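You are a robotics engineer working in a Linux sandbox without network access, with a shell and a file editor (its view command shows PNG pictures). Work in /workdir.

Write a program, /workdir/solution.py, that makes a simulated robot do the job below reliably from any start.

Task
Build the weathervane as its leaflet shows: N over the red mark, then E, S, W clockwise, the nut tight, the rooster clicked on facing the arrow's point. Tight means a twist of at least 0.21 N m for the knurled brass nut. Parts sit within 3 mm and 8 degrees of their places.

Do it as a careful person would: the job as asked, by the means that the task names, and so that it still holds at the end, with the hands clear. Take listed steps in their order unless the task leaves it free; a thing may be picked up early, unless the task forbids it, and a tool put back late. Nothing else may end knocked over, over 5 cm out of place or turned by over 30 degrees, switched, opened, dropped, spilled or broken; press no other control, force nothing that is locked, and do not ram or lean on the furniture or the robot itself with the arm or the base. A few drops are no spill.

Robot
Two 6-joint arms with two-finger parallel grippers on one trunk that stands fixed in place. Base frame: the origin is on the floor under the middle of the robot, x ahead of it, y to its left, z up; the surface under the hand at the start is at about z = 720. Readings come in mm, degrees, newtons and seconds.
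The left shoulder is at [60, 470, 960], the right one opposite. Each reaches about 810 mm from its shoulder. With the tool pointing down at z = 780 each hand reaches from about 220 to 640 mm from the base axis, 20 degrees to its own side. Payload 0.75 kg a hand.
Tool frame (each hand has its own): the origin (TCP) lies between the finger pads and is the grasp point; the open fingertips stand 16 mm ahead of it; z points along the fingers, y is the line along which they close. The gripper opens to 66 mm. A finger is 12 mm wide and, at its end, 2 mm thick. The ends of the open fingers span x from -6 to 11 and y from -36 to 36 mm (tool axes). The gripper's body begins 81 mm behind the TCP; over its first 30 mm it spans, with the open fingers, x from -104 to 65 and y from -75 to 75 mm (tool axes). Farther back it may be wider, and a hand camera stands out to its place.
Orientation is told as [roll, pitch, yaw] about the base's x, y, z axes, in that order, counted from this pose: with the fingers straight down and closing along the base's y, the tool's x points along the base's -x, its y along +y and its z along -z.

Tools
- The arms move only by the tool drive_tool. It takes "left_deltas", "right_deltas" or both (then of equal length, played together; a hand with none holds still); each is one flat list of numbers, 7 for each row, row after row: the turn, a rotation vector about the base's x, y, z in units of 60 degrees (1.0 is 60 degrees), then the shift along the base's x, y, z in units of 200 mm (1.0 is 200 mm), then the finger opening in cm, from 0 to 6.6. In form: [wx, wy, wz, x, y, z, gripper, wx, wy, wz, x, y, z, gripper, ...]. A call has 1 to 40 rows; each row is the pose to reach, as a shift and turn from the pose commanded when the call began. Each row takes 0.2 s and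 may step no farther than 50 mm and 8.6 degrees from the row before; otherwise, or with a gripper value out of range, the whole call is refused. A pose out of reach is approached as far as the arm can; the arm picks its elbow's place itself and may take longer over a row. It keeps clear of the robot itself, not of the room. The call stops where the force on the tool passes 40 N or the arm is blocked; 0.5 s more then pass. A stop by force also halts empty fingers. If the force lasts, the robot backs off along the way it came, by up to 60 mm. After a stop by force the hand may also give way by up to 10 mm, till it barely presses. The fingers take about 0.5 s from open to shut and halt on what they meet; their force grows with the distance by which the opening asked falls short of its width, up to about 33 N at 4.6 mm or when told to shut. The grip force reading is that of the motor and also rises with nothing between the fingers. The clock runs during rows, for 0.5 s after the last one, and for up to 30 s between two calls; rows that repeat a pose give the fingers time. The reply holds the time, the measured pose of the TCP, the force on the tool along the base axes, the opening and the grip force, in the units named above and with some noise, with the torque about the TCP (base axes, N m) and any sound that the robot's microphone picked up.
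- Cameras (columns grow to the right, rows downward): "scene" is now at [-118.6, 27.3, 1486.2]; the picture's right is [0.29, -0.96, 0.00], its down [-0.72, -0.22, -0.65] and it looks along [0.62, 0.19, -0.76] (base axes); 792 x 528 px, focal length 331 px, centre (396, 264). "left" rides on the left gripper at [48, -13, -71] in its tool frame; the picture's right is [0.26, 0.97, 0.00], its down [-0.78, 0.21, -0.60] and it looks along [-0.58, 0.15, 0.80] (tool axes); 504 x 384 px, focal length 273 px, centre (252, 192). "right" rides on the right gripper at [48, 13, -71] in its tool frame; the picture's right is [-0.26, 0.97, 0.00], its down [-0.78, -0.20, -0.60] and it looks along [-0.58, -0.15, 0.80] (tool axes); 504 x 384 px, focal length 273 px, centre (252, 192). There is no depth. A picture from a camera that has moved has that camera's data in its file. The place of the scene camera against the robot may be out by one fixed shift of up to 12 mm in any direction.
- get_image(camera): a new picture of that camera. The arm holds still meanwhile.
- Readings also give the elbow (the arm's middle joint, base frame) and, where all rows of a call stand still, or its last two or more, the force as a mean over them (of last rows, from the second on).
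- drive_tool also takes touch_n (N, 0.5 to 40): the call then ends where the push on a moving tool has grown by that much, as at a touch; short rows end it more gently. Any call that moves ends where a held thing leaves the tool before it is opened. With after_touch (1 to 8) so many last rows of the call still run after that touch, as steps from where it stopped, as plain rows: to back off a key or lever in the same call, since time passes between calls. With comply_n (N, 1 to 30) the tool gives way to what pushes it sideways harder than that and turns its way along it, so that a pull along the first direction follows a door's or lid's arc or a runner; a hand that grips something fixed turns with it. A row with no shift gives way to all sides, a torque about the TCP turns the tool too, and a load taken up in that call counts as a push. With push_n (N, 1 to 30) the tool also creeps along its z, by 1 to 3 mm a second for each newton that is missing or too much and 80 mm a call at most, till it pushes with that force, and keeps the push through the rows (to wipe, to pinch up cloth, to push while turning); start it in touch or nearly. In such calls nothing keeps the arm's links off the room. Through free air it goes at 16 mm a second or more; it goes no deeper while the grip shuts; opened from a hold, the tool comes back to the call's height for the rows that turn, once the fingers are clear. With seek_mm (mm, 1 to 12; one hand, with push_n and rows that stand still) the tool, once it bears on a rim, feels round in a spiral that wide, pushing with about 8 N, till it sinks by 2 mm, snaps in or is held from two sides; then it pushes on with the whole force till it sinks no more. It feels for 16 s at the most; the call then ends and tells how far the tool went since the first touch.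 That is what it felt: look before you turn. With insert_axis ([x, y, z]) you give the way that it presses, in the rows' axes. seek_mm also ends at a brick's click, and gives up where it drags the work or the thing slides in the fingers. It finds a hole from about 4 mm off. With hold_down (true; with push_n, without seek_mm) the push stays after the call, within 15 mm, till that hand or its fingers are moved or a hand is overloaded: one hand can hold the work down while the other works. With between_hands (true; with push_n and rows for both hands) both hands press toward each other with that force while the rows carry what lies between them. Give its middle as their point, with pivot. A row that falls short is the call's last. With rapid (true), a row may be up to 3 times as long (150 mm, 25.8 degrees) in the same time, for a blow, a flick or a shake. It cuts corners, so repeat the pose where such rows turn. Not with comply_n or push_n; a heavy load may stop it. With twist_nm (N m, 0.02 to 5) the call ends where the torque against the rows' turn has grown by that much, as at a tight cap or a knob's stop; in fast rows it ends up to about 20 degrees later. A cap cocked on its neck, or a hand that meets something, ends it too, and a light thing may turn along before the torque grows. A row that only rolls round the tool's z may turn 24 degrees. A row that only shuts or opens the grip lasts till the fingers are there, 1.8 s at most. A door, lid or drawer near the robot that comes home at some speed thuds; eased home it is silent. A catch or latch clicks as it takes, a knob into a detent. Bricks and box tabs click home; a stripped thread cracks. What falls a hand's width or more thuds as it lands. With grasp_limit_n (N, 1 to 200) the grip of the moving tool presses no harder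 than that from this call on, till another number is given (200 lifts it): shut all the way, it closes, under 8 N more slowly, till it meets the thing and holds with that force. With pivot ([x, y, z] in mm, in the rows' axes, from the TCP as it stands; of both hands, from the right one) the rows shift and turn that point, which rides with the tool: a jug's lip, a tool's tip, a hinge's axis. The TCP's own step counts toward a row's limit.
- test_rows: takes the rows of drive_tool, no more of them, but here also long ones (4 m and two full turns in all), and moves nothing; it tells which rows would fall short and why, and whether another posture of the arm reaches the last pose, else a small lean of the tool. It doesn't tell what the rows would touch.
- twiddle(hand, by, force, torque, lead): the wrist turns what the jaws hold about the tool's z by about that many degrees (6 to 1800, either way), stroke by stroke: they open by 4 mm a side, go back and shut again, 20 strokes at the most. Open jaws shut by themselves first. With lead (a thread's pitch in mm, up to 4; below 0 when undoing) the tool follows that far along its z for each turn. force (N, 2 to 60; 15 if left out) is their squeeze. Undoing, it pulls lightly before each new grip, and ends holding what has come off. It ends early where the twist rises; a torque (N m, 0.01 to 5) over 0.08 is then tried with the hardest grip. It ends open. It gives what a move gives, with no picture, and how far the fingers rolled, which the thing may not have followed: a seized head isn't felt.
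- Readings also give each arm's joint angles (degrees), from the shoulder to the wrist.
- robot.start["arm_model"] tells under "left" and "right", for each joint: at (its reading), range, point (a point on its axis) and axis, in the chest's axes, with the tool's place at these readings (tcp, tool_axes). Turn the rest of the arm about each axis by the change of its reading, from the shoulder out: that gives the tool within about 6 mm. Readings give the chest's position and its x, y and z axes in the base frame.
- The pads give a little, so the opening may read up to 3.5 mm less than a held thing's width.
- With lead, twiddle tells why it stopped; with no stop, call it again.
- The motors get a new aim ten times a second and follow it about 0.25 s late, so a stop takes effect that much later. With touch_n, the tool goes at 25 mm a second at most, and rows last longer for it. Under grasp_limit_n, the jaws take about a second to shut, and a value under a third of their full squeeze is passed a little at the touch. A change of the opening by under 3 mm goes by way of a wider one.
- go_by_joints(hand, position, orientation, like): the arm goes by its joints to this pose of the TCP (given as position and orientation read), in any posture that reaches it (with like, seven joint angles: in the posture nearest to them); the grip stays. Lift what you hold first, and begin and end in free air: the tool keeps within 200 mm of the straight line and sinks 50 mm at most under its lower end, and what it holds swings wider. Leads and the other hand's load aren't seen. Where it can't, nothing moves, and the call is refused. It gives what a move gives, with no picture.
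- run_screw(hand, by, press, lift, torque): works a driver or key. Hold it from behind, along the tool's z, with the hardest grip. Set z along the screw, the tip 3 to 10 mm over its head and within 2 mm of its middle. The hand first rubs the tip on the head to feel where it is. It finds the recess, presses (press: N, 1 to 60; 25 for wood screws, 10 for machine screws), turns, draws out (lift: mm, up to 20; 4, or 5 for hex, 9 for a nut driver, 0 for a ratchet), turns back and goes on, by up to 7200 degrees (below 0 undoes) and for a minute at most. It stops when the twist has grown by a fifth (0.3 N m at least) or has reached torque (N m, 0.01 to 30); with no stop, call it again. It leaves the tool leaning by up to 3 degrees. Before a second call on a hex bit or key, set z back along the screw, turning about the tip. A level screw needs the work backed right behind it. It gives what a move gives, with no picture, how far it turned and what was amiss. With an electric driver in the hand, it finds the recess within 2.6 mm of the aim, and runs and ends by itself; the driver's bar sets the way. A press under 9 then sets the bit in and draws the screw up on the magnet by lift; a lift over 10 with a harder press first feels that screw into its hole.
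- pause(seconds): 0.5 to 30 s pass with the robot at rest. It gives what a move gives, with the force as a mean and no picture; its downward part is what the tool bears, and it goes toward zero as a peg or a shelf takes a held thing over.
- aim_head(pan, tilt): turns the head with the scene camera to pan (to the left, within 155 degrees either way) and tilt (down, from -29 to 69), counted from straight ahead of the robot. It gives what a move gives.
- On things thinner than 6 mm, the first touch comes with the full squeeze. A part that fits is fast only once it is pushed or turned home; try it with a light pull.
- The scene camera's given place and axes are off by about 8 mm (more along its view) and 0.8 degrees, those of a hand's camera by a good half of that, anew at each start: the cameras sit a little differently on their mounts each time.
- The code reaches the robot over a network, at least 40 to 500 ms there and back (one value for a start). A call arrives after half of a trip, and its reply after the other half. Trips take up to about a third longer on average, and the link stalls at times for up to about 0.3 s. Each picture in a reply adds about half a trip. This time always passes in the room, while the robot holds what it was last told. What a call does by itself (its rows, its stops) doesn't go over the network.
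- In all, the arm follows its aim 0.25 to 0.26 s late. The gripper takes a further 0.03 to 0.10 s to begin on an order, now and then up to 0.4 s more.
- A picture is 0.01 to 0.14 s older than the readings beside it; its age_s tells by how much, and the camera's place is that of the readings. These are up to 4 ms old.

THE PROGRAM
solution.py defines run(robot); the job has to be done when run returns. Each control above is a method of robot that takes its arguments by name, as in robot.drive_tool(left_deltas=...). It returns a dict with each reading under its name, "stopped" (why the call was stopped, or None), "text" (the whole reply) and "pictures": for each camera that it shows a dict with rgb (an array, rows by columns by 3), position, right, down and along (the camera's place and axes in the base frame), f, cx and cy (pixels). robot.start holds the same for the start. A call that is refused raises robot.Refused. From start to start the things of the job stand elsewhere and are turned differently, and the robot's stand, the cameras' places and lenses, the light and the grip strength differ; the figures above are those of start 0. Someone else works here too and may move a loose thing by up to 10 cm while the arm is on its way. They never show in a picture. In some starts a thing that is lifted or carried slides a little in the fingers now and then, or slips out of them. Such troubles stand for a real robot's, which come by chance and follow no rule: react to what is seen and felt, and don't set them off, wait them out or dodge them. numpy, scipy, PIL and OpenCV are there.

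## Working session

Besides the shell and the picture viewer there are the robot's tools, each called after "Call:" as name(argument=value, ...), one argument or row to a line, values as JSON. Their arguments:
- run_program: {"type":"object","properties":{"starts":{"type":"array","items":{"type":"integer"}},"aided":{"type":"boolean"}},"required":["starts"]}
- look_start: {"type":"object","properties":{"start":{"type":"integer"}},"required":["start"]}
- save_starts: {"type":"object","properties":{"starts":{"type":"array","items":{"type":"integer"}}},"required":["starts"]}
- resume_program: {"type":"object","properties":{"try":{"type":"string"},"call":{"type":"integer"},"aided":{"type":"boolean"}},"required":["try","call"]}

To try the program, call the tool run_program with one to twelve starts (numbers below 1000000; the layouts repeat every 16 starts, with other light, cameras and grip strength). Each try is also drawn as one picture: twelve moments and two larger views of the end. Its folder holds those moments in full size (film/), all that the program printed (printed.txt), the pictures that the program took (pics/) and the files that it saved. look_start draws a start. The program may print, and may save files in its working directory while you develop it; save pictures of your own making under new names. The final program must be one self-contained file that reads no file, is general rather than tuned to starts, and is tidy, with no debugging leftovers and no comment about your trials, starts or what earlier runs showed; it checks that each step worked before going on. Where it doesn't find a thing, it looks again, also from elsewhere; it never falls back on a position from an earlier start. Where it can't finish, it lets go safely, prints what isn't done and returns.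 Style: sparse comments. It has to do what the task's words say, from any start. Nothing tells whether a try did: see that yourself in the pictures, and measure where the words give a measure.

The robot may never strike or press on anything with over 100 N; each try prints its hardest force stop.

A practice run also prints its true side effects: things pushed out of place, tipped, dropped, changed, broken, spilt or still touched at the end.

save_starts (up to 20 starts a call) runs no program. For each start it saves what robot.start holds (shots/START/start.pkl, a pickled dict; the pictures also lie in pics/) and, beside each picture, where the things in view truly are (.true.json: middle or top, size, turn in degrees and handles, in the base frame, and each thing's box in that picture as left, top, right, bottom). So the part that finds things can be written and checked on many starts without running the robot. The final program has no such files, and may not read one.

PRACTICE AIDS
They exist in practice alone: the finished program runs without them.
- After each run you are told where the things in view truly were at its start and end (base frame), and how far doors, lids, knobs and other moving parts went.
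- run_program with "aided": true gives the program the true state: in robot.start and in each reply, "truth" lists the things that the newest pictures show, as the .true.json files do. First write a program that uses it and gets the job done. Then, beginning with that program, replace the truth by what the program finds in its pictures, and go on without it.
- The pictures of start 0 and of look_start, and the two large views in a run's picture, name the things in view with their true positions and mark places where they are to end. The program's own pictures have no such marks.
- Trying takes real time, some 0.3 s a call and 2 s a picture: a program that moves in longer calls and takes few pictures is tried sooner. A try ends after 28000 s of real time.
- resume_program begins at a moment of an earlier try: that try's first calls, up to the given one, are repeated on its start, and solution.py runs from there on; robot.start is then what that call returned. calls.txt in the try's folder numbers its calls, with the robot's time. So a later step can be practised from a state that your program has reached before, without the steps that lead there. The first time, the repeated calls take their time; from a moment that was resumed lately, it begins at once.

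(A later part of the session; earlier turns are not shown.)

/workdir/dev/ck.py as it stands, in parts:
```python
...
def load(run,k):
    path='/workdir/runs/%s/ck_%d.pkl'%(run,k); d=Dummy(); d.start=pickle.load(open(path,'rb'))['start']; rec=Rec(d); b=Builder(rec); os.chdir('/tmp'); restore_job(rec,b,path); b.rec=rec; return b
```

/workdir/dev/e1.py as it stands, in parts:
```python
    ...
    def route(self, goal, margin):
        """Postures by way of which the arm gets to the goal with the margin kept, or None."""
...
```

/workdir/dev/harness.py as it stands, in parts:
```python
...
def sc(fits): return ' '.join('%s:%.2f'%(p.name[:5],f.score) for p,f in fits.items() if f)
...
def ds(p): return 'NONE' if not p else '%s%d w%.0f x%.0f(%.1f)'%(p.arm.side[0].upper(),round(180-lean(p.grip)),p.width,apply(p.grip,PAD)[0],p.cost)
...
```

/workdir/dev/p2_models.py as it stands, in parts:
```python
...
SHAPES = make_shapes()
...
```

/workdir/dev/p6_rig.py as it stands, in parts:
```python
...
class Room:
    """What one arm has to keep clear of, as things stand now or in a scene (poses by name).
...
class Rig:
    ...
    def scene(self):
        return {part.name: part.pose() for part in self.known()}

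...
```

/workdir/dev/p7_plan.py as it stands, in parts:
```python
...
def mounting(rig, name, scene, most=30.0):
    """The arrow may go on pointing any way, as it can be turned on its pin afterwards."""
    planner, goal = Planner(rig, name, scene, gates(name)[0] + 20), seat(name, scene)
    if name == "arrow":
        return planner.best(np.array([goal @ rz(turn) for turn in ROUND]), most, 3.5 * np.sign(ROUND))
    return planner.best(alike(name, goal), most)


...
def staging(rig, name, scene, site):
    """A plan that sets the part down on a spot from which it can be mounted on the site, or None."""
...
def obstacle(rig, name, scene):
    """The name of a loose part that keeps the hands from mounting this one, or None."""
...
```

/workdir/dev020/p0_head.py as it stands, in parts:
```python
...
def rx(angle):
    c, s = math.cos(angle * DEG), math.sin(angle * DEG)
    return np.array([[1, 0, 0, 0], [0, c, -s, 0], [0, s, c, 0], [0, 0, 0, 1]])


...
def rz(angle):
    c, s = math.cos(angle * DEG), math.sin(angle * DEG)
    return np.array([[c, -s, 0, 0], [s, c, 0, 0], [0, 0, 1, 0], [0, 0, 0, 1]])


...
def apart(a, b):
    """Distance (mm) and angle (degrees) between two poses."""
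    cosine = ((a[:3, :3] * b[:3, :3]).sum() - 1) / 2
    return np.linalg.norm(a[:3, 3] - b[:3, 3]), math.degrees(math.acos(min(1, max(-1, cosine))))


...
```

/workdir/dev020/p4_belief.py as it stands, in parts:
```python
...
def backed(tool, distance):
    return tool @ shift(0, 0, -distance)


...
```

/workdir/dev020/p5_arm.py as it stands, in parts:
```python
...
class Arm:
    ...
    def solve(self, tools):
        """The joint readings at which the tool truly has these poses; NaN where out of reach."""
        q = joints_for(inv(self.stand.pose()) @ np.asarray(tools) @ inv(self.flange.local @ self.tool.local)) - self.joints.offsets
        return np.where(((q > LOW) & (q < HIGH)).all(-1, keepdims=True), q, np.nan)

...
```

```bash
cd /workdir/dev; cat ck.py; echo ------; cat u1.py; echo ------; cat u2.py; echo -----; cat r1.py; echo -----; cat rp.py; cat ed.py
```

```text
"""b=load('023_start34',14): current code, state of a checkpoint, no robot"""
import glob,pickle,os,sys,time
exec(compile(''.join(open(f).read() for f in sorted(glob.glob('/workdir/dev/p[0-9]_*.py'))+['/workdir/dev/harness.py']),'sol','exec'),globals())
class Dummy:
    Refused=type('Refused',(Exception,),{})
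def load(run,k):
    path='/workdir/runs/%s/ck_%d.pkl'%(run,k); d=Dummy(); d.start=pickle.load(open(path,'rb'))['start']; rec=Rec(d); b=Builder(rec); os.chdir('/tmp'); restore_job(rec,b,path); b.rec=rec; return b
------
from ck import *
b=load('023_start34',14); rig=b.rig; sc=rig.scene()
p=mounting(rig,'rooster',sc); print(ds(p), ps(sc['rooster']), ps(sc['base']))
arm=p.arm; arm.asked=p.opening; goal=arm.solve(backed(sc['rooster']@p.grip,45)); room=Room(rig,arm)
print(arm.q,goal,arm.opening)
def gaps(q,op):
    pts=arm.skin(arm.frames(q),op); return {k:round(float(s.gap(apply(bk,pts),60)-e)) for k,(s,bk,e) in zip(list(sc)+list('abcdefghijk'),room.things) if s.gap(apply(bk,pts),60)<60}
print(gaps(arm.q,arm.opening),gaps(goal,arm.opening), ps(arm.frames(goal)[6]))
tool=arm.frames(goal)[6]; inward=unit((arm.origin-tool)[:3,3]*(1,1,0))
for d in DETOURS:
    q=arm.solve(shift(*inward*d[2])@raised(backed(tool,d[0]),d[1])); print(d,q,strain(q),None if np.isnan(q).any() else gaps(q,arm.opening))
for lift in (8,18,30,45): print(lift,gaps(goal-lift*np.eye(6)[1],arm.opening))
------
from ck import *
b=load('023_start21',13); rig=b.rig; sc=rig.scene(); name='arrow'
def why(name,sc,goals,rise):
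    P=Planner(rig,name,sc,rise)
    for arm in rig.arms:
        a=P.costs+awkward(arm,P.start@P.grips); g=awkward(arm,goals[:,None]@P.grips,rise)
        for k in np.flatnonzero(a<np.inf):
            c=P.end_cost(Plan(arm,P.grips[k],P.widths[k],None),True)
            if P.widths[k]==17.7 and round(180-lean(P.grips[k]))%15==0:
                ok=np.flatnonzero(g[:,k]<np.inf); e=[g[j,k]+P.end_cost(Plan(arm,P.grips[k],P.widths[k],goals[j]),False) for j in ok]
                print('  ',arm.side,round(180-lean(P.grips[k])),'x',P.grips[k][:3,0].round(1),'a %.1f take %.1f goal min %.1f full %.1f'%(a[k],c,g[:,k].min(),min(e,default=np.inf)))
for tilt in (90,-90):
    T=rz(-64+10*0)@rx(tilt); T[:3,3]=np.array([544+1,-116+1,738.3])-T[:3,:3]@SHAPES[name].middle
    sc[name]=T; goal=seat(name,sc); print(tilt,ds(mounting(rig,name,sc)))
    0 and why(name,sc,np.array([goal@rz(t) for t in ROUND]),gates(name)[0]+20)
    rest=without(sc,'rooster'); print(' without rooster',ds(mounting(rig,name,rest)),ds(staging(rig,name,rest,sc['base'])),'rooster stage',ds(staging(rig,'rooster',sc,sc['base'])))
    why(name,rest,np.array([goal@rz(t) for t in ROUND]),gates(name)[0]+20)
-----
from rp import *
import rp
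run=sys.argv[1]
for k in eval(sys.argv[2]):
    d=sorted(glob.glob('/workdir/runs/%s*'%run))[0]; G={'__name__':'x'}; os.makedirs('/tmp/r'+run,exist_ok=True); os.chdir('/tmp/r'+run); open('trace.txt','w')
    exec(compile(''.join(open(f).read() for f in sorted(glob.glob('/workdir/dev/p[0-9]_*.py'))+['/workdir/dev/harness.py','/workdir/dev/m.py']),'sol','exec'),G); L=pickle.load(open(d+'/log.pkl','rb'))
    tape=Tape(L,0); rec=G['Rec'](tape); G['instrument'](rec); b=G['Builder'](rec); G['restore_job'](rec,b,d+'/ck_%d.pkl'%k); tape.i=rec.n; rec.rig=tape.rig=b.rig; F=[]; f0=G['Rig'].fit
    def fit(self,cam,view,part,*a,**kw):
        p,c=self.belief.predict(cam,part); cov=self.covers(cam.pose(),part,*(a[5] if len(a)>5 else ())); r=f0(self,cam,view,part,*a,**kw); F.append((tape.i,view,part,p,c,r,kw.get('shape') or (a[3] if len(a)>3 else part.shape),cov)); return r
    G['Rig'].fit=fit
    try: (b.next_step if b.pending() else b.review)()
    except Exception as e: print(k,'ended:',repr(e),rec.n); (traceback.print_exc(limit=-3) if not isinstance(e,(End,G['Trouble'])) else None)
    print(''.join(l[:170]+'\n' for l in open('trace.txt').read().splitlines()[-int(sys.argv[3]):]))
    if len(sys.argv)>4:
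        S=eval(sys.argv[4]); [tell(G,e) for e in S]; ims=[pic(G,e,3,int(sys.argv[5])) for e in S]; ims+=[ims[0]*0]*(-len(ims)%4); cv2.imwrite('/workdir/pics/a.png',np.vstack([np.hstack(ims[i:i+4]) for i in range(0,len(ims),4)])[...,::-1])
-----
"""replay: b,rec,F=replay('018_start7',4[,upto step]) ; F = list of (call, view, part, prior, cov, found, shape)"""
import glob,pickle,os,sys,cv2,numpy as np,traceback
sys.path.insert(0,'/workdir/dev')
from mont import mont
class End(Exception): pass
class Tape:
    Refused=type('Refused',(Exception,),{})
    def __init__(s,L,i): s.L,s.i,s.start=L,i,L[0][2]
    def __getattr__(s,name):
        def g(**kw):
            if s.i+1>=len(s.L): raise End('tape: %d %s'%(s.i,name))
            if name!='get_image' and s.L[s.i+1][0]=='get_image': return dict(next(x[2] for x in s.L[s.i::-1] if x[0]!='get_image'))
            s.i+=1
            while name=='get_image' and (s.L[s.i][0]!=name or s.L[s.i][1]!=kw):
                if s.L[s.i][0]!=name: [a.note(s.L[s.i][2]) for a in s.rig.arms]
                s.i+=1
            r=dict(s.L[s.i][2])
            if r.get('pictures'): r['pictures']={k:{**p,'rgb':cv2.imdecode(p['rgb'],1)} for k,p in r['pictures'].items()}
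            return r
        return g
def replay(run,k,last=None,own=False,stop=None):
    d=sorted(glob.glob('/workdir/runs/%s*'%run))[0]; G={'__name__':'x'}; os.chdir('/tmp')
    src=''.join(open(f).read() for f in sorted(glob.glob('/workdir/dev/p[0-9]_*.py'))+['/workdir/dev/harness.py','/workdir/dev/m.py']) if own else open(d+'/solution.py').read()
    exec(compile(src,'sol','exec'),G); L=pickle.load(open(d+'/log.pkl','rb'))
    if stop: L=L[:stop+1]
    tape=Tape(L,0); rec=G['Rec'](tape); G['instrument'](rec); F=[]; R=G['Rig']; f0=R.fit
    if os.path.exists('trace.txt'): os.remove('trace.txt')
    def fit(self,cam,view,part,*a,**kw):
        p,c=self.belief.predict(cam,part); cov=self.covers(cam.pose(),part); r=f0(self,cam,view,part,*a,**kw); F.append((rec.n,view,part,p,c,r,kw.get('shape') or part.shape,cov)); del F[:-40]; return r
    R.fit=fit
    if G.get('TRUTH'): G['Finder'].find_board,G['Finder'].find_all,G['Finder'].find_missing=G['t_board'],G['t_all'],G['t_missing']
    b=G['Builder'](rec)
    if k: G['restore_job'](rec,b,d+'/ck_%d.pkl'%k); tape.i=rec.n
    try:
        for j,step in enumerate(b.steps()):
            if k<=j<=(k if last is None else last): step()
    except Exception as e: print('ended:',repr(e),rec.n); (traceback.print_exc(limit=-3) if not isinstance(e,(End,G['Trouble'])) else None)
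    return b,rec,F,G
def pic(G,e,scale=3,half=60):
    n,view,part,p,c,r,shape,cov=e; im=cv2.resize(view.rgb,None,fx=scale,fy=scale,interpolation=cv2.INTER_CUBIC)
    for T,col in ((p,(0,255,255)),(r and r.pose,(0,255,0))):
        if T is not None:
            t=G['Trace'](view,shape,T,cov,400)
            for q in (view.project(G['apply'](T,t.points))+.5)*scale-.5: cv2.circle(im,(int(q[0]*16),int(q[1]*16)),12,col,-1,cv2.LINE_AA,4)
    x,y=(np.clip(view.project(G['apply'](p,shape.middle)),half,view.size-half)*scale).astype(int); h=half*scale
    im=np.ascontiguousarray(im[y-h:y+h,x-h:x+h][::-1,::-1]); cv2.putText(im,'%d %s %s'%(n,part.name,r and round(r.score,2)),(4,16),0,.55,(255,255,255),2); return im
def tell(G,e):
    n,view,part,p,c,r,shape,cov=e
    print(n,part.name,r and round(r.score,2),'sd',np.sqrt(np.diag(c))*[1,1,1,57,57,57],'off',r and G['d6'](G['inv'](p)@r.pose))
def sub(f,*pairs):
    p='/workdir/dev/'+f; s=open(p).read()
    for a,b in zip(pairs[::2],pairs[1::2]):
        assert s.count(a)==1,(f,s.count(a),a[:70])
        s=s.replace(a,b)
    open(p,'w').write(s)
def cut(f,a,b,new):
    """replace from the start of a up to (not including) b; b=None: to the end"""
    p='/workdir/dev/'+f; s=open(p).read(); assert s.count(a)==1,(f,s.count(a),a)
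    i=s.index(a); j=len(s) if b is None else s.index(b,i+1); open(p,'w').write(s[:i]+new+s[j:])
```

```bash
cd /workdir/dev; cat p6_rig.py p5_arm.py
```

```text
# ---------------------------------------------------------------- both arms among the parts

SURE, CLEAR = 0.42, 0.6
FIT_NOISE, ROUGH_NOISE = spread(0.15, 0.2, 0.2, 0.2), spread(0.8, 0.8, 0.6, 1.5)
SIGHT = unit((0.0, 0.25, 1.0))
LOOKOUTS = np.array([pointing(bearing, tilt, roll) for bearing in range(0, 360, 15) for tilt in range(0, 76, 15)
                     for roll in ((0, 180, 90, -90) if tilt else (0,))])
SWEEP = np.array([1, 1, 0.8, 0.4, 0.4, 0.2])
DETOURS = ((50, 0, 0), (110, 0, 0), (0, 50, 0), (0, 120, 0), (0, 220, 30), (70, 90, 0), (0, 30, 90), (0, 150, 120), (-12, 25, 0))


class Part(Node):
    def __init__(self, belief, name):
        super().__init__(belief, None, np.eye(4), np.zeros((6, 6)))
        self.name, self.shape = name, SHAPES[name]
        self.known = self.built = self.lost = False
        self.tried = []

    def set(self, parent, local, covariance):
        self.put(parent, local, covariance)
        self.known = True

    def lose(self):
        self.attach(None)
        self.known, self.built, self.lost = self.name == "base", False, True


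class Room:
    """What one arm has to keep clear of, as things stand now or in a scene (poses by name).

    During a search, so are the spaces in which a missing part could be.
    """

    def __init__(self, rig, arm, scene=None, others=(None,)):
        self.arm = arm
        scene = scene or {p.name: p.pose() for p in rig.known() if not p.rides(arm.tool)}
        spaces = [(UNSEEN, scene["board"], 0), (VANE_SPACE, rig.parts["base"].pose(), 0)][:rig.searching * (1 + bool(rig.stack()))]
        things = spaces + [(SHAPES[name], pose, 0) for name, pose in scene.items()]
        things += [(TRUNK_PLATE, np.eye(4), 5), (CLUTTER, scene["board"], 0)]
        things += [(shape, pose, 15) for q in others for shape, pose in rig.other(arm).solids(q)]
        self.things = [(shape, inv(pose), extra) for shape, pose, extra in things]
        corners = [(apply(pose, shape.corners), extra) for shape, pose, extra in things]
        self.low = np.array([c.min(0) - extra for c, extra in corners])
        self.high = np.array([c.max(0) + extra for c, extra in corners])
        self.groups = [np.minimum(np.arange(len(things)), len(spaces)) == k for k in range(len(spaces) + 1)]

    def gap(self, points, limit, group=True):
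        low, high = points.min(0), points.max(0)
        limit = min(limit, low[2] - TABLE)
        for k in np.flatnonzero(((low < self.high + limit) & (high > self.low - limit)).all(1) & group):
            shape, back, extra = self.things[k]
            limit = shape.gap(apply(back, points), limit + extra) - extra
        return limit

    def arm_gap(self, q, opening, limit, load=None, group=True):
        frames = self.arm.frames(q)
        limit = self.gap(self.arm.skin(frames, opening), limit, group)
        return limit if load is None else self.gap(apply(frames[6], load), limit, group)

    def route(self, goal, margin):
        """Postures by way of which the arm gets to the goal with the margin kept, or None."""
        arm = self.arm
        load = None if arm.held is None else apply(arm.held.local, arm.held.shape.points[::3])
        opening = max(arm.opening, arm.asked)
        ends = [(arm.frames(q)[6], np.array([self.arm_gap(q, opening, margin + 2, load, group) for group in self.groups]))
                for q in (arm.q, goal)]

        def clear(q):
            tool = arm.frames(q)[6]
            least = np.min([gaps - 2 + margin / 150 * apart(tool, end)[0] for end, gaps in ends], 0).clip(max=margin)
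            return all(self.arm_gap(q, opening, need, load, group) > need - 0.01 for need, group in zip(least, self.groups))

        stops = [arm.q, goal, arm.home]
        for q, (tool, _) in zip(stops[:2], ends):
            inward = unit((arm.origin - tool)[:3, 3] * (1, 1, 0))
            stops += [q - lift * np.eye(6)[1] for lift in (4, 9, 18, 30, 45)]
            stops += list(arm.solve([shift(*inward * home) @ raised(backed(tool, back), up) for back, up, home in DETOURS]))
        stops = np.array(stops[:2] + [q for q in stops[2:] if strain(q) < np.inf])
        lengths = np.linalg.norm((stops[:, None] - stops) * SWEEP, axis=2)
        costs, passed = lengths + 6, set()
        while True:
            before, chain = dijkstra(costs, indices=0, return_predecessors=True)[1], [1]
            while chain[-1] > 0:
                chain.append(before[chain[-1]])
            if chain[-1] < 0:
                return None
            for a, b in set(zip(chain, chain[1:])) - passed:
                way = np.linspace(stops[a], stops[b], int(lengths[a, b] / 2.5) + 3)
                if not all(clear(q) for k in (2, 0, 1, 3) for q in way[k::4]):
                    costs[a, b] = costs[b, a] = np.inf
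                    break
                passed.add((a, b))
            else:
                return list(stops[chain[-2::-1]])


class Rig:
    def __init__(self, robot):
        self.robot, self.belief = robot, Belief()
        self.trunk = Node(self.belief, None, np.eye(4), spread(0.01, 5, 0.3, 0.01))
        self.arms = [Arm(self, side) for side in SIDES]
        self.parts = {name: Part(self.belief, name) for name in SHAPES}
        self.searching, self.heard = False, ""

    def call(self, name, **arguments):
        try:
            reply = getattr(self.robot, name)(**arguments)
        except self.robot.Refused as refusal:
            raise Trouble("%s was refused: %s" % (name, refusal)) from None
        self.heard += " ".join(line for line in reply["text"].splitlines() if line.startswith("heard"))
        for arm in self.arms:
            arm.note(reply)
        return reply

    def other(self, arm):
        return self.arms[arm is self.arms[0]]

    def known(self):
        return [part for part in self.parts.values() if part.known]

    def scene(self):
        return {part.name: part.pose() for part in self.known()}

    def covers(self, camera, *but):
        back = inv(camera)
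        things = [(p.shape, p.pose(), 0.0 if p.name == "board" else 0.6) for p in self.known() if p not in but]
        things += [(shape, pose, 1.2) for arm in self.arms for shape, pose in arm.solids()]
        return [(shape, back @ pose, margin) for shape, pose, margin in things]

    def snap(self, arm):
        view = View(self.robot.get_image(camera=arm.side)["pictures"][arm.side])
        arm.note_picture(view)
        return view

    def fit(self, camera, view, part, least=SURE, share=0.0, doubt=None, shape=None, noise=FIT_NOISE, but=()):
        """Fits a part (or a shape in its frame) near where it is expected, and believes a good enough fit.

        If it fits much better when the doubt is added, it has shifted by that much.
        """
        shape = shape or part.shape
        centred = adjoint(shift(*shape.points.mean(0)))
        noise = centred @ noise @ centred.T
        prior, covariance = self.belief.predict(camera, part)
        covers = self.covers(camera.pose(), part, *but)
        found = measure(view, shape, prior, covariance + noise, covers)
        if found is None or found.trace.share < share:
            return None
        if doubt is not None and found.score < 0.8:
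            far = measure(view, shape, prior, covariance + noise + doubt, covers)
            if far and far.score > max(found.score + 0.07, 0.5) and far.trace.length > 0.7 * found.trace.length:
                part.loosen(doubt)
                found = far
        if found.score > least:
            self.belief.observe(camera, part, found, noise)
        return found

    def stack(self):
        """The names of the parts that are on the base and can hardly move against it."""
        return tuple(name for name in STACK if self.parts[name].built and name != "nut")

    def fit_vane(self, camera, view, least=0.5, share=0.3, doubt=None):
        """Fits the base together with its stack, which is hard to mistake even from far off."""
        return self.fit(camera, view, self.parts["base"], least, share, doubt, assembly(self.stack()), ROUGH_NOISE,
                        [self.parts[name] for name in self.stack()])

    def fit_fingers(self, arm, view):
        fingers = Shape([FINGERS[s].solids[0] + (0, s * arm.opening / 2, 0) for s in (-1, 1)],
                        [(WINDOWS[s] + (0, s * arm.opening / 2, 0), (0, -s, 0)) for s in (-1, 1)], 1.0)
        prior, covariance = self.belief.predict(arm.camera, arm.tool)
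        found = measure(view, fingers, prior, covariance + 4 * FIT_NOISE)
        if found and found.score > 0.5:
            self.belief.observe(arm.camera, arm.tool, found, 4 * FIT_NOISE)
        return found

    def travel(self, arm, goal):
        """Swings the arm to a posture, around whatever stands in the way."""
        if np.isnan(goal).any():
            raise Trouble("the %s arm can't reach there" % arm.side)
        for _ in range(3):
            room = Room(self, arm)
            way = next(filter(None, (room.route(goal, margin) for margin in (30, 15, 7, 3))), None)
            if way is None:
                raise Trouble("the %s arm has no clear way" % arm.side)
            if arm.swing(way):
                return
            if arm.stopped:
                break
        raise Trouble("the %s arm was stopped on its way" % arm.side)

    def park(self, arm):
        if np.abs(arm.q - arm.home).max() > 5:
            self.travel(arm, arm.home)

    def viewpoints(self, arm, points, distances, wish, but=(), others=(None,)):
        """Postures from which the hand's camera sees the points, best first; wish rates lines of sight."""
        room, mount = Room(self, arm, others=others), arm.camera.local
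        sights = np.tile(LOOKOUTS[:, :3, :3] @ mount[:3, :3] @ SIGHT, (len(distances), 1))
        rank = np.repeat(np.arange(len(distances)), len(LOOKOUTS))
        eyes = np.mean(points, 0) - np.array(distances)[rank, None] * sights
        tools = np.tile(LOOKOUTS, (len(distances), 1, 1))
        tools[:, :3, 3] = eyes - tools[:, :3, :3] @ mount[:3, 3]
        postures = arm.solve(tools)
        costs = 0.4 * strain(postures) + wish(sights) + 0.7 * rank + np.nan_to_num(np.abs(postures - arm.q).max(1)) / 150
        things = [(p.shape, inv(p.pose())) for p in self.known() if p not in but]
        things += [(shape, inv(pose)) for shape, pose in self.other(arm).solids()]
        checked = np.zeros(len(costs), bool)
        while np.isfinite(costs.min()):
            k = costs.argmin()
            if checked[k]:
                costs[k] = np.inf
                yield postures[k]
            elif room.arm_gap(postures[k], OPEN, 22) < 22:
                costs[k] = np.inf
            else:
                hidden = np.any([shape.hides(apply(back, eyes[k]), apply(back, points), -0.3) for shape, back in things], 0)
                costs[k], checked[k] = costs[k] + 6 * hidden.mean(), True

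    def face(self, arm, *arguments, **options):
        """Brings the hand's camera to the best viewpoint that it can get to."""
        arm.asked = OPEN
        for q in islice(self.viewpoints(arm, *arguments, **options), 4):
            way = Room(self, arm).route(q, 25)
            if way:
                return arm.swing(way)
        return False


# ---------------------------------------------------------------- one arm

OPEN = 66.0
FLEX = spread(0.45, 0.45, 0.12, 0.12)
FRICTION = np.array([0.17, 1.1, 0.42, 0.13, 0.22, 0.2])
SOFTNESS = np.array([0.0, 0.2, 0.09, 0.4, 0.2, 0.0])
MASSES = ((1, 0.79, (20, 0, 207)), (2, 0.32, (105, 0, 0)), (3, 0.41, (-50, 0, 0)), (4, 0.12, (46, 0, 0)), (5, 0.6, (100, 0, 10)))


class Trouble(Exception):
    """A step didn't work out."""


def sag(q):
    """How far the arm's own weight bends each joint, in degrees."""
    frames = links(q)
    rates, torque = joint_rates(frames) / DEG, np.zeros(6)
    for link, mass, centre in MASSES:
        x, y, _ = apply(frames[link], centre)
        torque[:link + 1] -= (mass * 9.81e-3 * (rates[2] + rates[3] * y - rates[4] * x))[:link + 1]
    return SOFTNESS * torque


class Arm:
    def __init__(self, rig, side):
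        self.rig, self.side, self.sign = rig, side, SIDES[side]
        self.mirror = np.array([-1, 1, 1, -1, 1, -1]) if side == "left" else np.ones(6)
        self.origin = shift(60, 470 * self.sign, 960)
        start = rig.robot.start
        self.mount = inv(self.reading(start)) @ camera_pose(start["pictures"][side])
        self.stand = Node(rig.belief, rig.trunk, self.origin, spread(3, 2, 0.3, 0.1))
        self.joints = Joints(rig.belief, self.stand)
        self.flange = Node(rig.belief, self.joints, np.eye(4), spread(1, 1, 0.25, 0.25))
        self.tool = Node(rig.belief, self.flange, np.eye(4), FLEX)
        self.camera = Node(rig.belief, self.tool, self.mount, spread(3, 4.5, 0.5, 0.5))
        self.home = np.array([-20.0 * self.sign, -25, 100, 0, 85, -20.0 * self.sign])
        self.asked = self.opening = self.gripped = OPEN
        self.way, self.bias, self.band = np.zeros(6), np.zeros(6), FRICTION.copy()
        self.aim = self.wanted = self.held = self.plan = None
        self.stopped = ""
        self.overlap, self.difference = 0.05 * np.eye(6), np.zeros((6, 2))
        self.note(start)

    def reading(self, reply):
        roll, pitch, yaw = reply[self.side + "_orientation"]
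        return shift(*reply[self.side + "_position"]) @ rz(yaw) @ ry(pitch) @ rx(roll) @ ry(180)

    def note(self, reply):
        self.reply, self.opening = reply, reply[self.side + "_opening"]
        read = self.reading(reply)
        way, turn = (np.c_[np.eye(3), read[:3, :3]] @ np.linalg.solve(self.overlap, self.difference)).T
        told = frame(read[:3, 3] + way, rot(turn) @ read[:3, :3])
        self.note_pose(told, np.delete(reply[self.side + "_joint angles"], 2) * self.mirror, 0.05)

    def note_picture(self, view):
        """Takes the pose from a picture's data, and learns how the readings differ from that."""
        told, read = view.told @ inv(self.mount), self.reading(self.reply)
        rates = np.c_[np.eye(3), read[:3, :3]]
        self.overlap += rates.T @ rates
        self.difference += rates.T @ np.c_[(told - read)[:3, 3], rotvec(told @ inv(read))]
        self.note_pose(told, self.q, 0.3)

    def note_pose(self, told, q, doubt):
        """Joint angles from the tool's pose, which is read more finely than they are."""
        weights = np.array([1, 1, 1, 1500, 1500, 1500]) / 0.05
        guess = q
        for _ in range(2):
            frames = links(q)
            A = adjoint(inv(frames[-1])) @ joint_rates(frames) * weights[:, None]
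            miss = untwist(inv(self.origin @ frames[-1]) @ told) * weights
            q = q + np.linalg.solve(A.T @ A + np.eye(6) / doubt ** 2, A.T @ miss + (guess - q) / doubt ** 2)
        self.tool.fade(np.exp(-np.linalg.norm(q - self.joints.q) / 25), FLEX)
        self.joints.read(q)

    @property
    def q(self):
        return self.joints.q

    def frames(self, q):
        """Where the links and the tool truly are at these readings."""
        stand = self.stand.pose()
        frames = [stand @ T for T in links(q + self.joints.offsets)]
        return frames[:6] + [frames[6] @ self.flange.local @ self.tool.local]

    def solve(self, tools):
        """The joint readings at which the tool truly has these poses; NaN where out of reach."""
        q = joints_for(inv(self.stand.pose()) @ np.asarray(tools) @ inv(self.flange.local @ self.tool.local)) - self.joints.offsets
        return np.where(((q > LOW) & (q < HIGH)).all(-1, keepdims=True), q, np.nan)

    def line(self, poses, step):
        """Joint angles along straight lines through the poses, or None if the arm can't keep to them."""
        tools = [poses[0]]
        for a, b in zip(poses, poses[1:]):
            distance, angle = apart(a, b)
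            tools += blend(a, b, int(max(distance / step, angle / 4)) + 1)
        path = self.solve(tools)
        return path if (np.abs(np.diff(path, axis=0)) < 8 + step).all() else None

    def skin(self, frames, opening):
        fingers = [FINGER_SKIN[s] + (0, s * opening / 2, 0) for s in (-1, 1)]
        return np.r_[apply(frames[6], np.concatenate(fingers + [BODY_SKIN[self.sign]])), apply(frames[2], LIMB_SKIN)]

    def solids(self, q=None):
        frames = self.frames(self.q if q is None else q)
        fingers = [(shapes[s], frames[6] @ shift(0, s * self.opening / 2, 0)) for shapes in (FINGERS, KNUCKLES) for s in (-1, 1)]
        return fingers + [(HOUSING, frames[6]), (LIMB, frames[2])]

    def anchor(self):
        """Commands the present pose outright, so that the commanded pose is known again."""
        self.aim = self.origin @ links(self.q - sag(self.q))[-1]
        angles = Rotation.from_matrix((self.aim @ ry(180))[:3, :3]).as_euler("xyz", degrees=True)
        self.way[:], self.bias[:], self.wanted = 0, 0, self.q
        try:
            self.rig.call("go_by_joints", hand=self.side, position=self.aim[:3, 3].tolist(), orientation=angles.tolist(),
                          like=[float(a) for a in self.reply[self.side + "_joint angles"]])
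        except Trouble:
            self.aim = self.reading(self.reply)

    def send(self, aims, **options):
        for k in range(0, len(aims), 40):
            rows = [np.r_[rotvec(T @ inv(self.aim)) / DEG / 60, (T - self.aim)[:3, 3] / 200, self.asked / 10] for T in aims[k:k + 40]]
            reply = self.rig.call("drive_tool", **{self.side + "_deltas": np.ravel(rows).tolist()}, **options)
            self.aim, self.stopped = aims[k + len(rows) - 1], reply["stopped"] or ""
            short = self.stopped or "out of reach" in reply["text"]
            if short:
                self.anchor()
            self.check_hold()
            if short:
                return False
        return True

    def check_hold(self):
        if self.held and self.opening < self.gripped - max(2.5, 0.25 * self.gripped):
            part, self.held = self.held, None
            part.lose()
            raise Trouble("the %s slipped out of the %s hand" % (part.name, self.side))

    def follow(self, path, free=True, hold=1, **options):
        """The joints' friction alone can set off a force stop, so a free move goes on after one, and more slowly."""
        for _ in range(3):
            if self.drive(path, free, hold, **options):
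                return True
            if not free or "force" not in self.stopped:
                break
            rest = [self.q, *path[np.linalg.norm(np.array(path) - self.q, axis=1).argmin():]]
            path = [q for a, b in zip(rest, rest[1:]) for q in ((a + b) / 2, b)]
        return False

    def drive(self, path, free, hold, **options):
        """Drives through joint angles, commanding beyond them by each joint's sag and friction."""
        aims, q = [self.aim], self.q if free else self.wanted
        for goal in path:
            self.way = np.clip(self.way + (goal - q) / 0.06, -1, 1)
            self.bias *= np.exp(-np.linalg.norm(goal - q) / 60)
            aim = self.origin @ links(goal - sag(goal) - self.bias + self.band * self.way)[-1]
            distance, angle = apart(aims[-1], aim)
            aims += blend(aims[-1], aim, int(max(distance / 48, angle / 8.3)) + 1)
            q = goal
        self.wanted = q
        if not self.send(aims[1:] + aims[-1:] * hold, **options):
            return False
        if free:
            miss = np.clip(self.q - q, -0.6, 0.6)
            self.bias += 0.5 * miss
            self.band = np.clip(self.band - 0.12 * miss * self.way, 0.7 * FRICTION, 1.4 * FRICTION)
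        return True

    def swing(self, waypoints):
        path = [self.q]
        for q in waypoints:
            tools = [links(p)[-1] for p in np.linspace(path[-1], q, 7)]
            count = 6 * max(max(d / 32, a / 7) for d, a in map(apart, tools, tools[1:]))
            count = max(count, abs(q[2] - path[-1][2]) / 2.5 * (min(q[2], path[-1][2]) < 42))
            path += [*np.linspace(path[-1], q, int(max(count, np.abs(q - path[-1]).max() / 9)) + 2)[1:], q]
        return self.follow(path[1:-1])

    def slide(self, *poses, step=8.0, free=True):
        path = self.line([self.frames(self.q if free else self.wanted)[6], *poses], step)
        return path is not None and self.follow(path[1:], free)

    def settle(self, tool, point=(0, 0, 0), level=0.4, upright=1.5, tries=5):
        """Brings a point of the tool's frame to its place, mainly by the joints that stick least."""
        tolerance = np.array([level, level, upright, 1.0 * DEG, 1.0 * DEG, 1.0 * DEG])
        effort = np.array([1.0, 0.12, 0.2, 0.5, 1.0, 1.0])
        for _ in range(tries):
            frames = self.frames(self.q)
            here = apply(frames[6], point)
            miss = np.r_[apply(tool, point) - here, rotvec(tool @ inv(frames[6]))] / tolerance
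            if max(np.hypot(*miss[:2]), np.abs(miss[2:]).max()) < 1:
                return True
            A, ease = adjoint(shift(*-here)) @ joint_rates(frames) / tolerance[:, None], effort
            damping = 0.35 / max(1, abs(miss[2]) / 2) ** 2 * np.eye(6)
            for _ in range(3):
                step = ease * np.linalg.solve((A * ease).T @ (A * ease) + damping, (A * ease).T @ miss)
                ease = np.where((step * self.way < 0) & (FRICTION > 0.4), 0.3 * effort, ease)
            step[1:3] *= np.abs(step[1:3]) > np.where(step * self.way < 0, 0.15, 0.03)[1:3]
            self.way[1:3] *= np.where(step[1:3], 1, 0.6)
            if np.abs(step).max() > 12 or not self.follow([self.q + step], hold=4):
                break
        return False

    def press(self, force, **options):
        """Lets the robot push the tool straight down by feel; rows that stand still keep it at that."""
        rows = [0, 0, 0, 0, 0, 0, self.asked / 10] * 2
        reply = self.rig.call("drive_tool", **{self.side + "_deltas": rows}, push_n=force, insert_axis=[0, 0, -1], **options)
        self.anchor()
        self.check_hold()

    def relax(self):
        """Stops pushing: commands the pose at which the arm now stands."""
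        self.way[:] = 0
        self.follow([self.q])

    def grip(self, opening):
        self.asked = float(np.clip(opening, 0, OPEN))
        self.send([self.aim] * 2)
```

```bash
cd /workdir/dev; export OMP_NUM_THREADS=1; cat > v1.py <<'E'
from ck import *
b=load('023_start34',14); rig=b.rig; sc=rig.scene()
p=mounting(rig,'rooster',sc); print(ds(p))
arm=p.arm; arm.asked=p.opening; goal=arm.solve(backed(sc['rooster']@p.grip,45)); room=Room(rig,arm)
for m in (30,15,7,3):
    t=time.time(); r=room.route(goal,m); print(m,r and len(r),time.time()-t)
rig.parts['rooster'].tried.append((arm,sc['rooster']@p.grip))
p2=mounting(rig,'rooster',sc); print('after taboo',ds(p2), apart(p.grip,p2.grip))
b=load('023_start21',13); rig=b.rig; sc=rig.scene(); name='arrow'
for tilt in (90,-90):
    T=rz(-64)@rx(tilt); T[:3,3]=np.array([544+1,-116+1,738.3])-T[:3,:3]@SHAPES[name].middle
    sc[name]=T; t=time.time(); print(tilt,ds(mounting(rig,name,sc)),ds(staging(rig,name,sc,sc['base'])),obstacle(rig,name,sc),time.time()-t)
E
python3 v1.py
```

```text
L30 w6 x0(8.0)
30 None 1.0316236019134521
15 None 1.203232765197754
7 None 1.1781303882598877
3 None 1.1552021503448486
after taboo L30 w6 x0(14.0) (np.float64(0.0), 0.0)
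90 R80 w6 x0(20.7) NONE rooster 20.37145209312439
-90 NONE NONE rooster 39.74839448928833
```

```bash
cd /workdir/dev; cat p2_models.py; grep -n "def \|^class " p0_head.py p1_geom.py p3_vision.py p4_belief.py
```

```text
# ---------------------------------------------------------------- the kit, the gripper

TABLE = 720.0
BOARD_TOP = 9.0
ROD_TOP, LEDGE = 205.0, 165.8
SLOT_RADIUS = 66.1
HOLDERS = [(130, -97), (200, -97), (130, -35), (200, -35)]
LETTERS = "NESW"


def ball(radius, height, hole):
    a = np.linspace(-1, 1, 7) * np.arcsin(height / 2 / radius)
    return Shape([lathe(*zip(radius * np.cos(a), height / 2 + radius * np.sin(a)))],
                 [(ring(hole, height), UP), (ring(hole, 0), -UP)])


def letter(*lines, overlap=0.0):
    solids = [box(12, 4.7, 0, 13.3), box(27.8, 4.7, 13.3, 16.7)]
    for line in lines:
        for a, b in zip(np.array(line[:-1], float), np.array(line[1:], float)):
            solids.append(stroke(a - overlap * unit(b - a), b + overlap * unit(b - a), 4.7, 4.7))
    return Shape(solids, step=1.0)


def holed(solids, hole, height):
    return Shape(solids, [(hole + (0, 0, height), UP), (hole, -UP)])


def make_shapes():
    square = rect(9.2, 9.2, 0)
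    quarters = [rz(90 * k) for k in range(4)]
    shapes = {
        "board": Shape([box(540, 280, 0, BOARD_TOP)] + [box(27.9, 15.8, BOARD_TOP, 21, x, y) for x, y in HOLDERS], step=3),
        "base": Shape([[rect(112, 112, 0), rect(114.2, 114.2, 1.2), rect(114.2, 114.2, 18.8), rect(112, 112, 20)], box(7.7, 7.7, 20, LEDGE),
                       lathe((2.85, LEDGE), (2.85, 180), n=12), lathe((2.4, 180), (2.4, 203), (0.9, ROD_TOP), n=12)],
                      [(np.array([(-26.2, -31.7, 20), (26.2, -31.7, 20), (0, -53.9, 20)]), UP)], 2.0),
        "block": Shape([box(78, 61, 0, 41)], [(ring(4, 41, 12), UP)]),
        "cupola": holed([box(55.8, 55.8, 0, 52)], square, 52),
        "roof": holed([[rect(72, 72, 0), rect(72, 72, 2.9), rect(21.8, 21.8, 21.2)], box(21.8, 21.8, 21.2, 34)], square, 34),
        "large ball": ball(17.9, 28, 5.65),
        "small ball": ball(13.3, 20, 5.65),
        "nut": holed([lathe((8.5, 0), (8.5, 2.3), n=12), lathe((13.7, 2.3), (13.7, 14))], ring(3.1, 0, 12), 14),
        "cross": Shape([box(23.6, 23.6, 0, 16)]
                       + [apply(q, s) for q in quarters for s in (box(43.8, 5.6, 0.3, 5.5, 33.6), box(21.4, 13.3, 0.4, 15.6, SLOT_RADIUS))],
                       [(square + (0, 0, 16), UP), (square, -UP)] + [(apply(q, rect(13.1, 5.9, 15.6, SLOT_RADIUS)), UP) for q in quarters]),
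        "N": letter([(-11.05, 16), (-11.05, 50)], [(11.05, 16), (11.05, 50)], [(-11.1, 48.8), (11.1, 18.5)]),
        "E": letter([(-9.8, 16), (-9.8, 50.3)], [(-9.8, 48), (11.4, 48)], [(-9.8, 33.2), (7.4, 33.2)], [(-9.8, 18.3), (11.4, 18.3)]),
        "S": letter([(10.7, 43.9), (4.3, 48.1), (-4.5, 48.1), (-10.2, 43.4), (-9.8, 37.6), (-4, 34.4), (5.2, 32.8), (10.4, 29),
                     (10.7, 23.2), (5, 19.2), (-3.9, 19.1), (-10, 23.2)], overlap=0.8),
        "W": letter([(-16.3, 49.6), (-8, 17.8), (0, 41.6), (8, 17.8), (16.3, 49.6)]),
        "arrow": Shape([lathe((8.85, 0), (8.85, 22.5)), lathe((2.6, 22.5), (2.6, 32), (1, 34), n=12), box(127, 4.7, 16.2, 21.1, 0.8),
                        plate([(64.3, 6.1), (93.9, 18.7), (64.3, 31.3)], 4.6)]
                       + [plate([(-93.6, 18.7 + s), (-85, 18.7), (-59.1, 18.7), (-69, 18.7 + s)], 2.6) for s in (-12.7, 12.7)]),
        "rooster": Shape([lathe((7.85, 0), (7.85, 15), (4.3, 19.5), n=16), plate([(-4.2, 19.5), (4.2, 19.5), (6.2, 32), (-6.2, 32)], 5.9),
                          plate(oval(0, 45.3, 51.7, 33.3), 5.9), plate(oval(-3, 46.2, 29.7, 15.6), 6.7),
                          plate([(10, 57), (18.4, 79), (28.7, 76), (28.7, 58.5), (24.6, 42)], 5.9),
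                          plate(oval(24.8, 80.7, 13.9, 13.9, 12), 5.9), plate(oval(31.9, 71.4, 5.5, 11, 10), 4.6),
                          plate([(30, 83.3), (39, 80.3), (30, 78.5)], 4)]
                         + [plate(oval(23.8 + 6.25 * i, 90.6 - 2 * abs(i), 6.2, 11.7, 10), 4.6) for i in (-1, 0, 1)]
                         + [plate(feather, 4.4) for feather in (
                             [(-16.6, 57.7), (-18.8, 76.2), (-24.6, 87.3), (-32.9, 91.7), (-31.9, 76), (-28, 50)],
                             [(-36.1, 79.8), (-45.1, 79.8), (-39.8, 68), (-27, 52), (-27, 70)],
                             [(-43.1, 68.9), (-51.5, 65.9), (-44.8, 58.8), (-27, 49), (-28, 60)],
                             [(-46.5, 57.6), (-51.6, 52), (-42.9, 47.2), (-24, 45.7), (-28, 54)])]),
    }
    return shapes


def finger_solid(side, *sections):
    return [[(a, side * inner, z), (b, side * inner, z), (b, side * outer, z), (a, side * outer, z)]
            for a, b, inner, outer, z in sections]


SHAPES = make_shapes()
UNMARKED = Shape(SHAPES["base"].solids, step=2.0)
ROD = Shape(SHAPES["base"].solids[1:], step=1.0)
TIP, KNEE = (8.9, -1.1, 0.16, 1.7, 16), (19.6, -20.2, 5.44, 25.7, -38)
WINDOWS = {side: np.array([(2.7, 1.92 * side, -2), (9.9, 5.44 * side, -38), (-10.2, 5.44 * side, -38)]) for side in (-1, 1)}
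FINGERS = {side: Shape([finger_solid(side, TIP, KNEE)], step=8) for side in (-1, 1)}
KNUCKLES = {side: Shape([finger_solid(side, KNEE, (29, -29, 6.5, 32, -52)),
                         finger_solid(side, (29, -29, 6.5, 32, -52), (29, -29, 8, 38, -82))], step=8) for side in (-1, 1)}
HOUSING = Shape([box(68, 152, -125, -81), box(76, 80, -235, -125), box(78, 54, -160, -100, -69)], step=20)
CAMERA_CASE = {side: box(36, 28, -100, -62, 50, -13 * side) for side in (-1, 1)}
FINGER_SKIN = {side: np.r_[skin(FINGERS[side].solids, 3.5), skin(KNUCKLES[side].solids, 7)] for side in (-1, 1)}
BODY_SKIN = {side: skin(HOUSING.solids + [CAMERA_CASE[side]], 10) for side in (-1, 1)}
LIMB = Shape([box(330, 70, -35, 35, 150)], step=40)
LIMB_SKIN = skin(LIMB.solids, 25)
TRUNK_PLATE = Shape([box(400, 1400, 600, 835, -25)], step=200)
CLUTTER = Shape([box(2400, 600, 0, 330, 0, 620), box(600, 1200, 0, 700, -760, 720)], step=400)
UNSEEN = Shape([box(760, 560, 0, 105, 0, 40)], step=400)
VANE_SPACE = Shape([lathe((95, 0), (95, 235), (45, 300), n=12)], step=400)
p0_head.py:17:def unit(v):
p0_head.py:22:def wrap(angle, period=360.0):
p0_head.py:26:def rot(v):
p0_head.py:30:def rotvec(R):
p0_head.py:34:def frame(p=(0, 0, 0), R=None):
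p0_head.py:42:def shift(x, y, z):
p0_head.py:46:def rx(angle):
p0_head.py:51:def ry(angle):
p0_head.py:56:def rz(angle):
p0_head.py:61:def inv(T):
p0_head.py:65:def apply(T, points):
p0_head.py:69:def twist(d):
p0_head.py:73:def untwist(T):
p0_head.py:77:def apart(a, b):
p0_head.py:83:def blend(a, b, count):
p0_head.py:88:def adjoint(T):
p0_head.py:97:def heading(T):
p0_head.py:101:def lean(T):
p0_head.py:105:def spread(xy, z, tilt, yaw):
p1_geom.py:5:def ring(radius, z, n=24):
p1_geom.py:10:def rect(wx, wy, z, x=0.0, y=0.0):
p1_geom.py:14:def box(wx, wy, z0, z1, x=0.0, y=0.0):
p1_geom.py:18:def lathe(*profile, n=24):
p1_geom.py:22:def plate(outline, thickness):
p1_geom.py:26:def stroke(a, b, width, thickness):
p1_geom.py:32:def oval(x, z, wx, wz, n=20):
p1_geom.py:36:def facets(rings):
p1_geom.py:53:def skin(solids, step):
p1_geom.py:64:class Shape:
p1_geom.py:67:    def __init__(self, solids, marks=(), step=1.5):
p1_geom.py:98:    def contains(self, points, margin=0.0):
p1_geom.py:105:    def gap(self, points, limit):
p1_geom.py:114:    def hides(self, eye, points, margin):
p1_geom.py:133:    def outline(self, eye):
p3_vision.py:8:def camera_pose(picture):
p3_vision.py:13:class View:
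p3_vision.py:16:    def __init__(self, picture):
p3_vision.py:28:    def project(self, points):
p3_vision.py:31:    def rays(self, pixels):
p3_vision.py:35:    def holds(self, pixels, border=3):
p3_vision.py:38:    def sample(self, image, pixels):
p3_vision.py:42:    def response(self, reach):
p3_vision.py:56:    def crossings(self, pixels, normals, reach, keep=3):
p3_vision.py:75:class Trace:
p3_vision.py:78:    def __init__(self, view, shape, pose, covers=(), most=400):
p3_vision.py:99:    def at(self, pose):
p3_vision.py:108:    def agreement(self, pixels, normals, reach, every=1):
p3_vision.py:115:class Fit:
p3_vision.py:118:    def __init__(self, pose, information, score, merit, trace):
p3_vision.py:122:def polish(trace, prior, root, z, reaches):
p3_vision.py:141:def measure(view, shape, prior, covariance, covers=()):
p4_belief.py:14:def links(q):
p4_belief.py:22:def joint_rates(frames):
p4_belief.py:27:def joints_for(tools):
p4_belief.py:42:def strain(q):
p4_belief.py:50:def pointing(bearing, tilt=0.0, roll=0.0):
p4_belief.py:55:def backed(tool, distance):
p4_belief.py:59:def raised(pose, height):
p4_belief.py:65:class Belief:
p4_belief.py:68:    def __init__(self):
p4_belief.py:72:    def add(self, node, covariance):
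p4_belief.py:79:    def between(self, viewer, node):
p4_belief.py:86:    def predict(self, viewer, node):
p4_belief.py:90:    def absorb(self, H, information, pull):
p4_belief.py:99:    def observe(self, viewer, node, fit, noise):
p4_belief.py:107:    def expect(self, viewer, node, pose, covariance):
p4_belief.py:114:class Node:
p4_belief.py:117:    def __init__(self, belief, parent, local, covariance):
p4_belief.py:121:    def pose(self):
p4_belief.py:124:    def own_rates(self):
p4_belief.py:127:    def rates(self):
p4_belief.py:132:    def correct(self, step):
p4_belief.py:135:    def loosen(self, covariance):
p4_belief.py:138:    def fade(self, kept, covariance):
p4_belief.py:143:    def put(self, parent, local, covariance):
p4_belief.py:147:    def attach(self, parent):
p4_belief.py:154:    def rides(self, other):
p4_belief.py:158:class Joints(Node):
p4_belief.py:161:    def __init__(self, belief, parent):
p4_belief.py:166:    def read(self, q):
p4_belief.py:171:    def own_rates(self):
p4_belief.py:174:    def correct(self, step):
```

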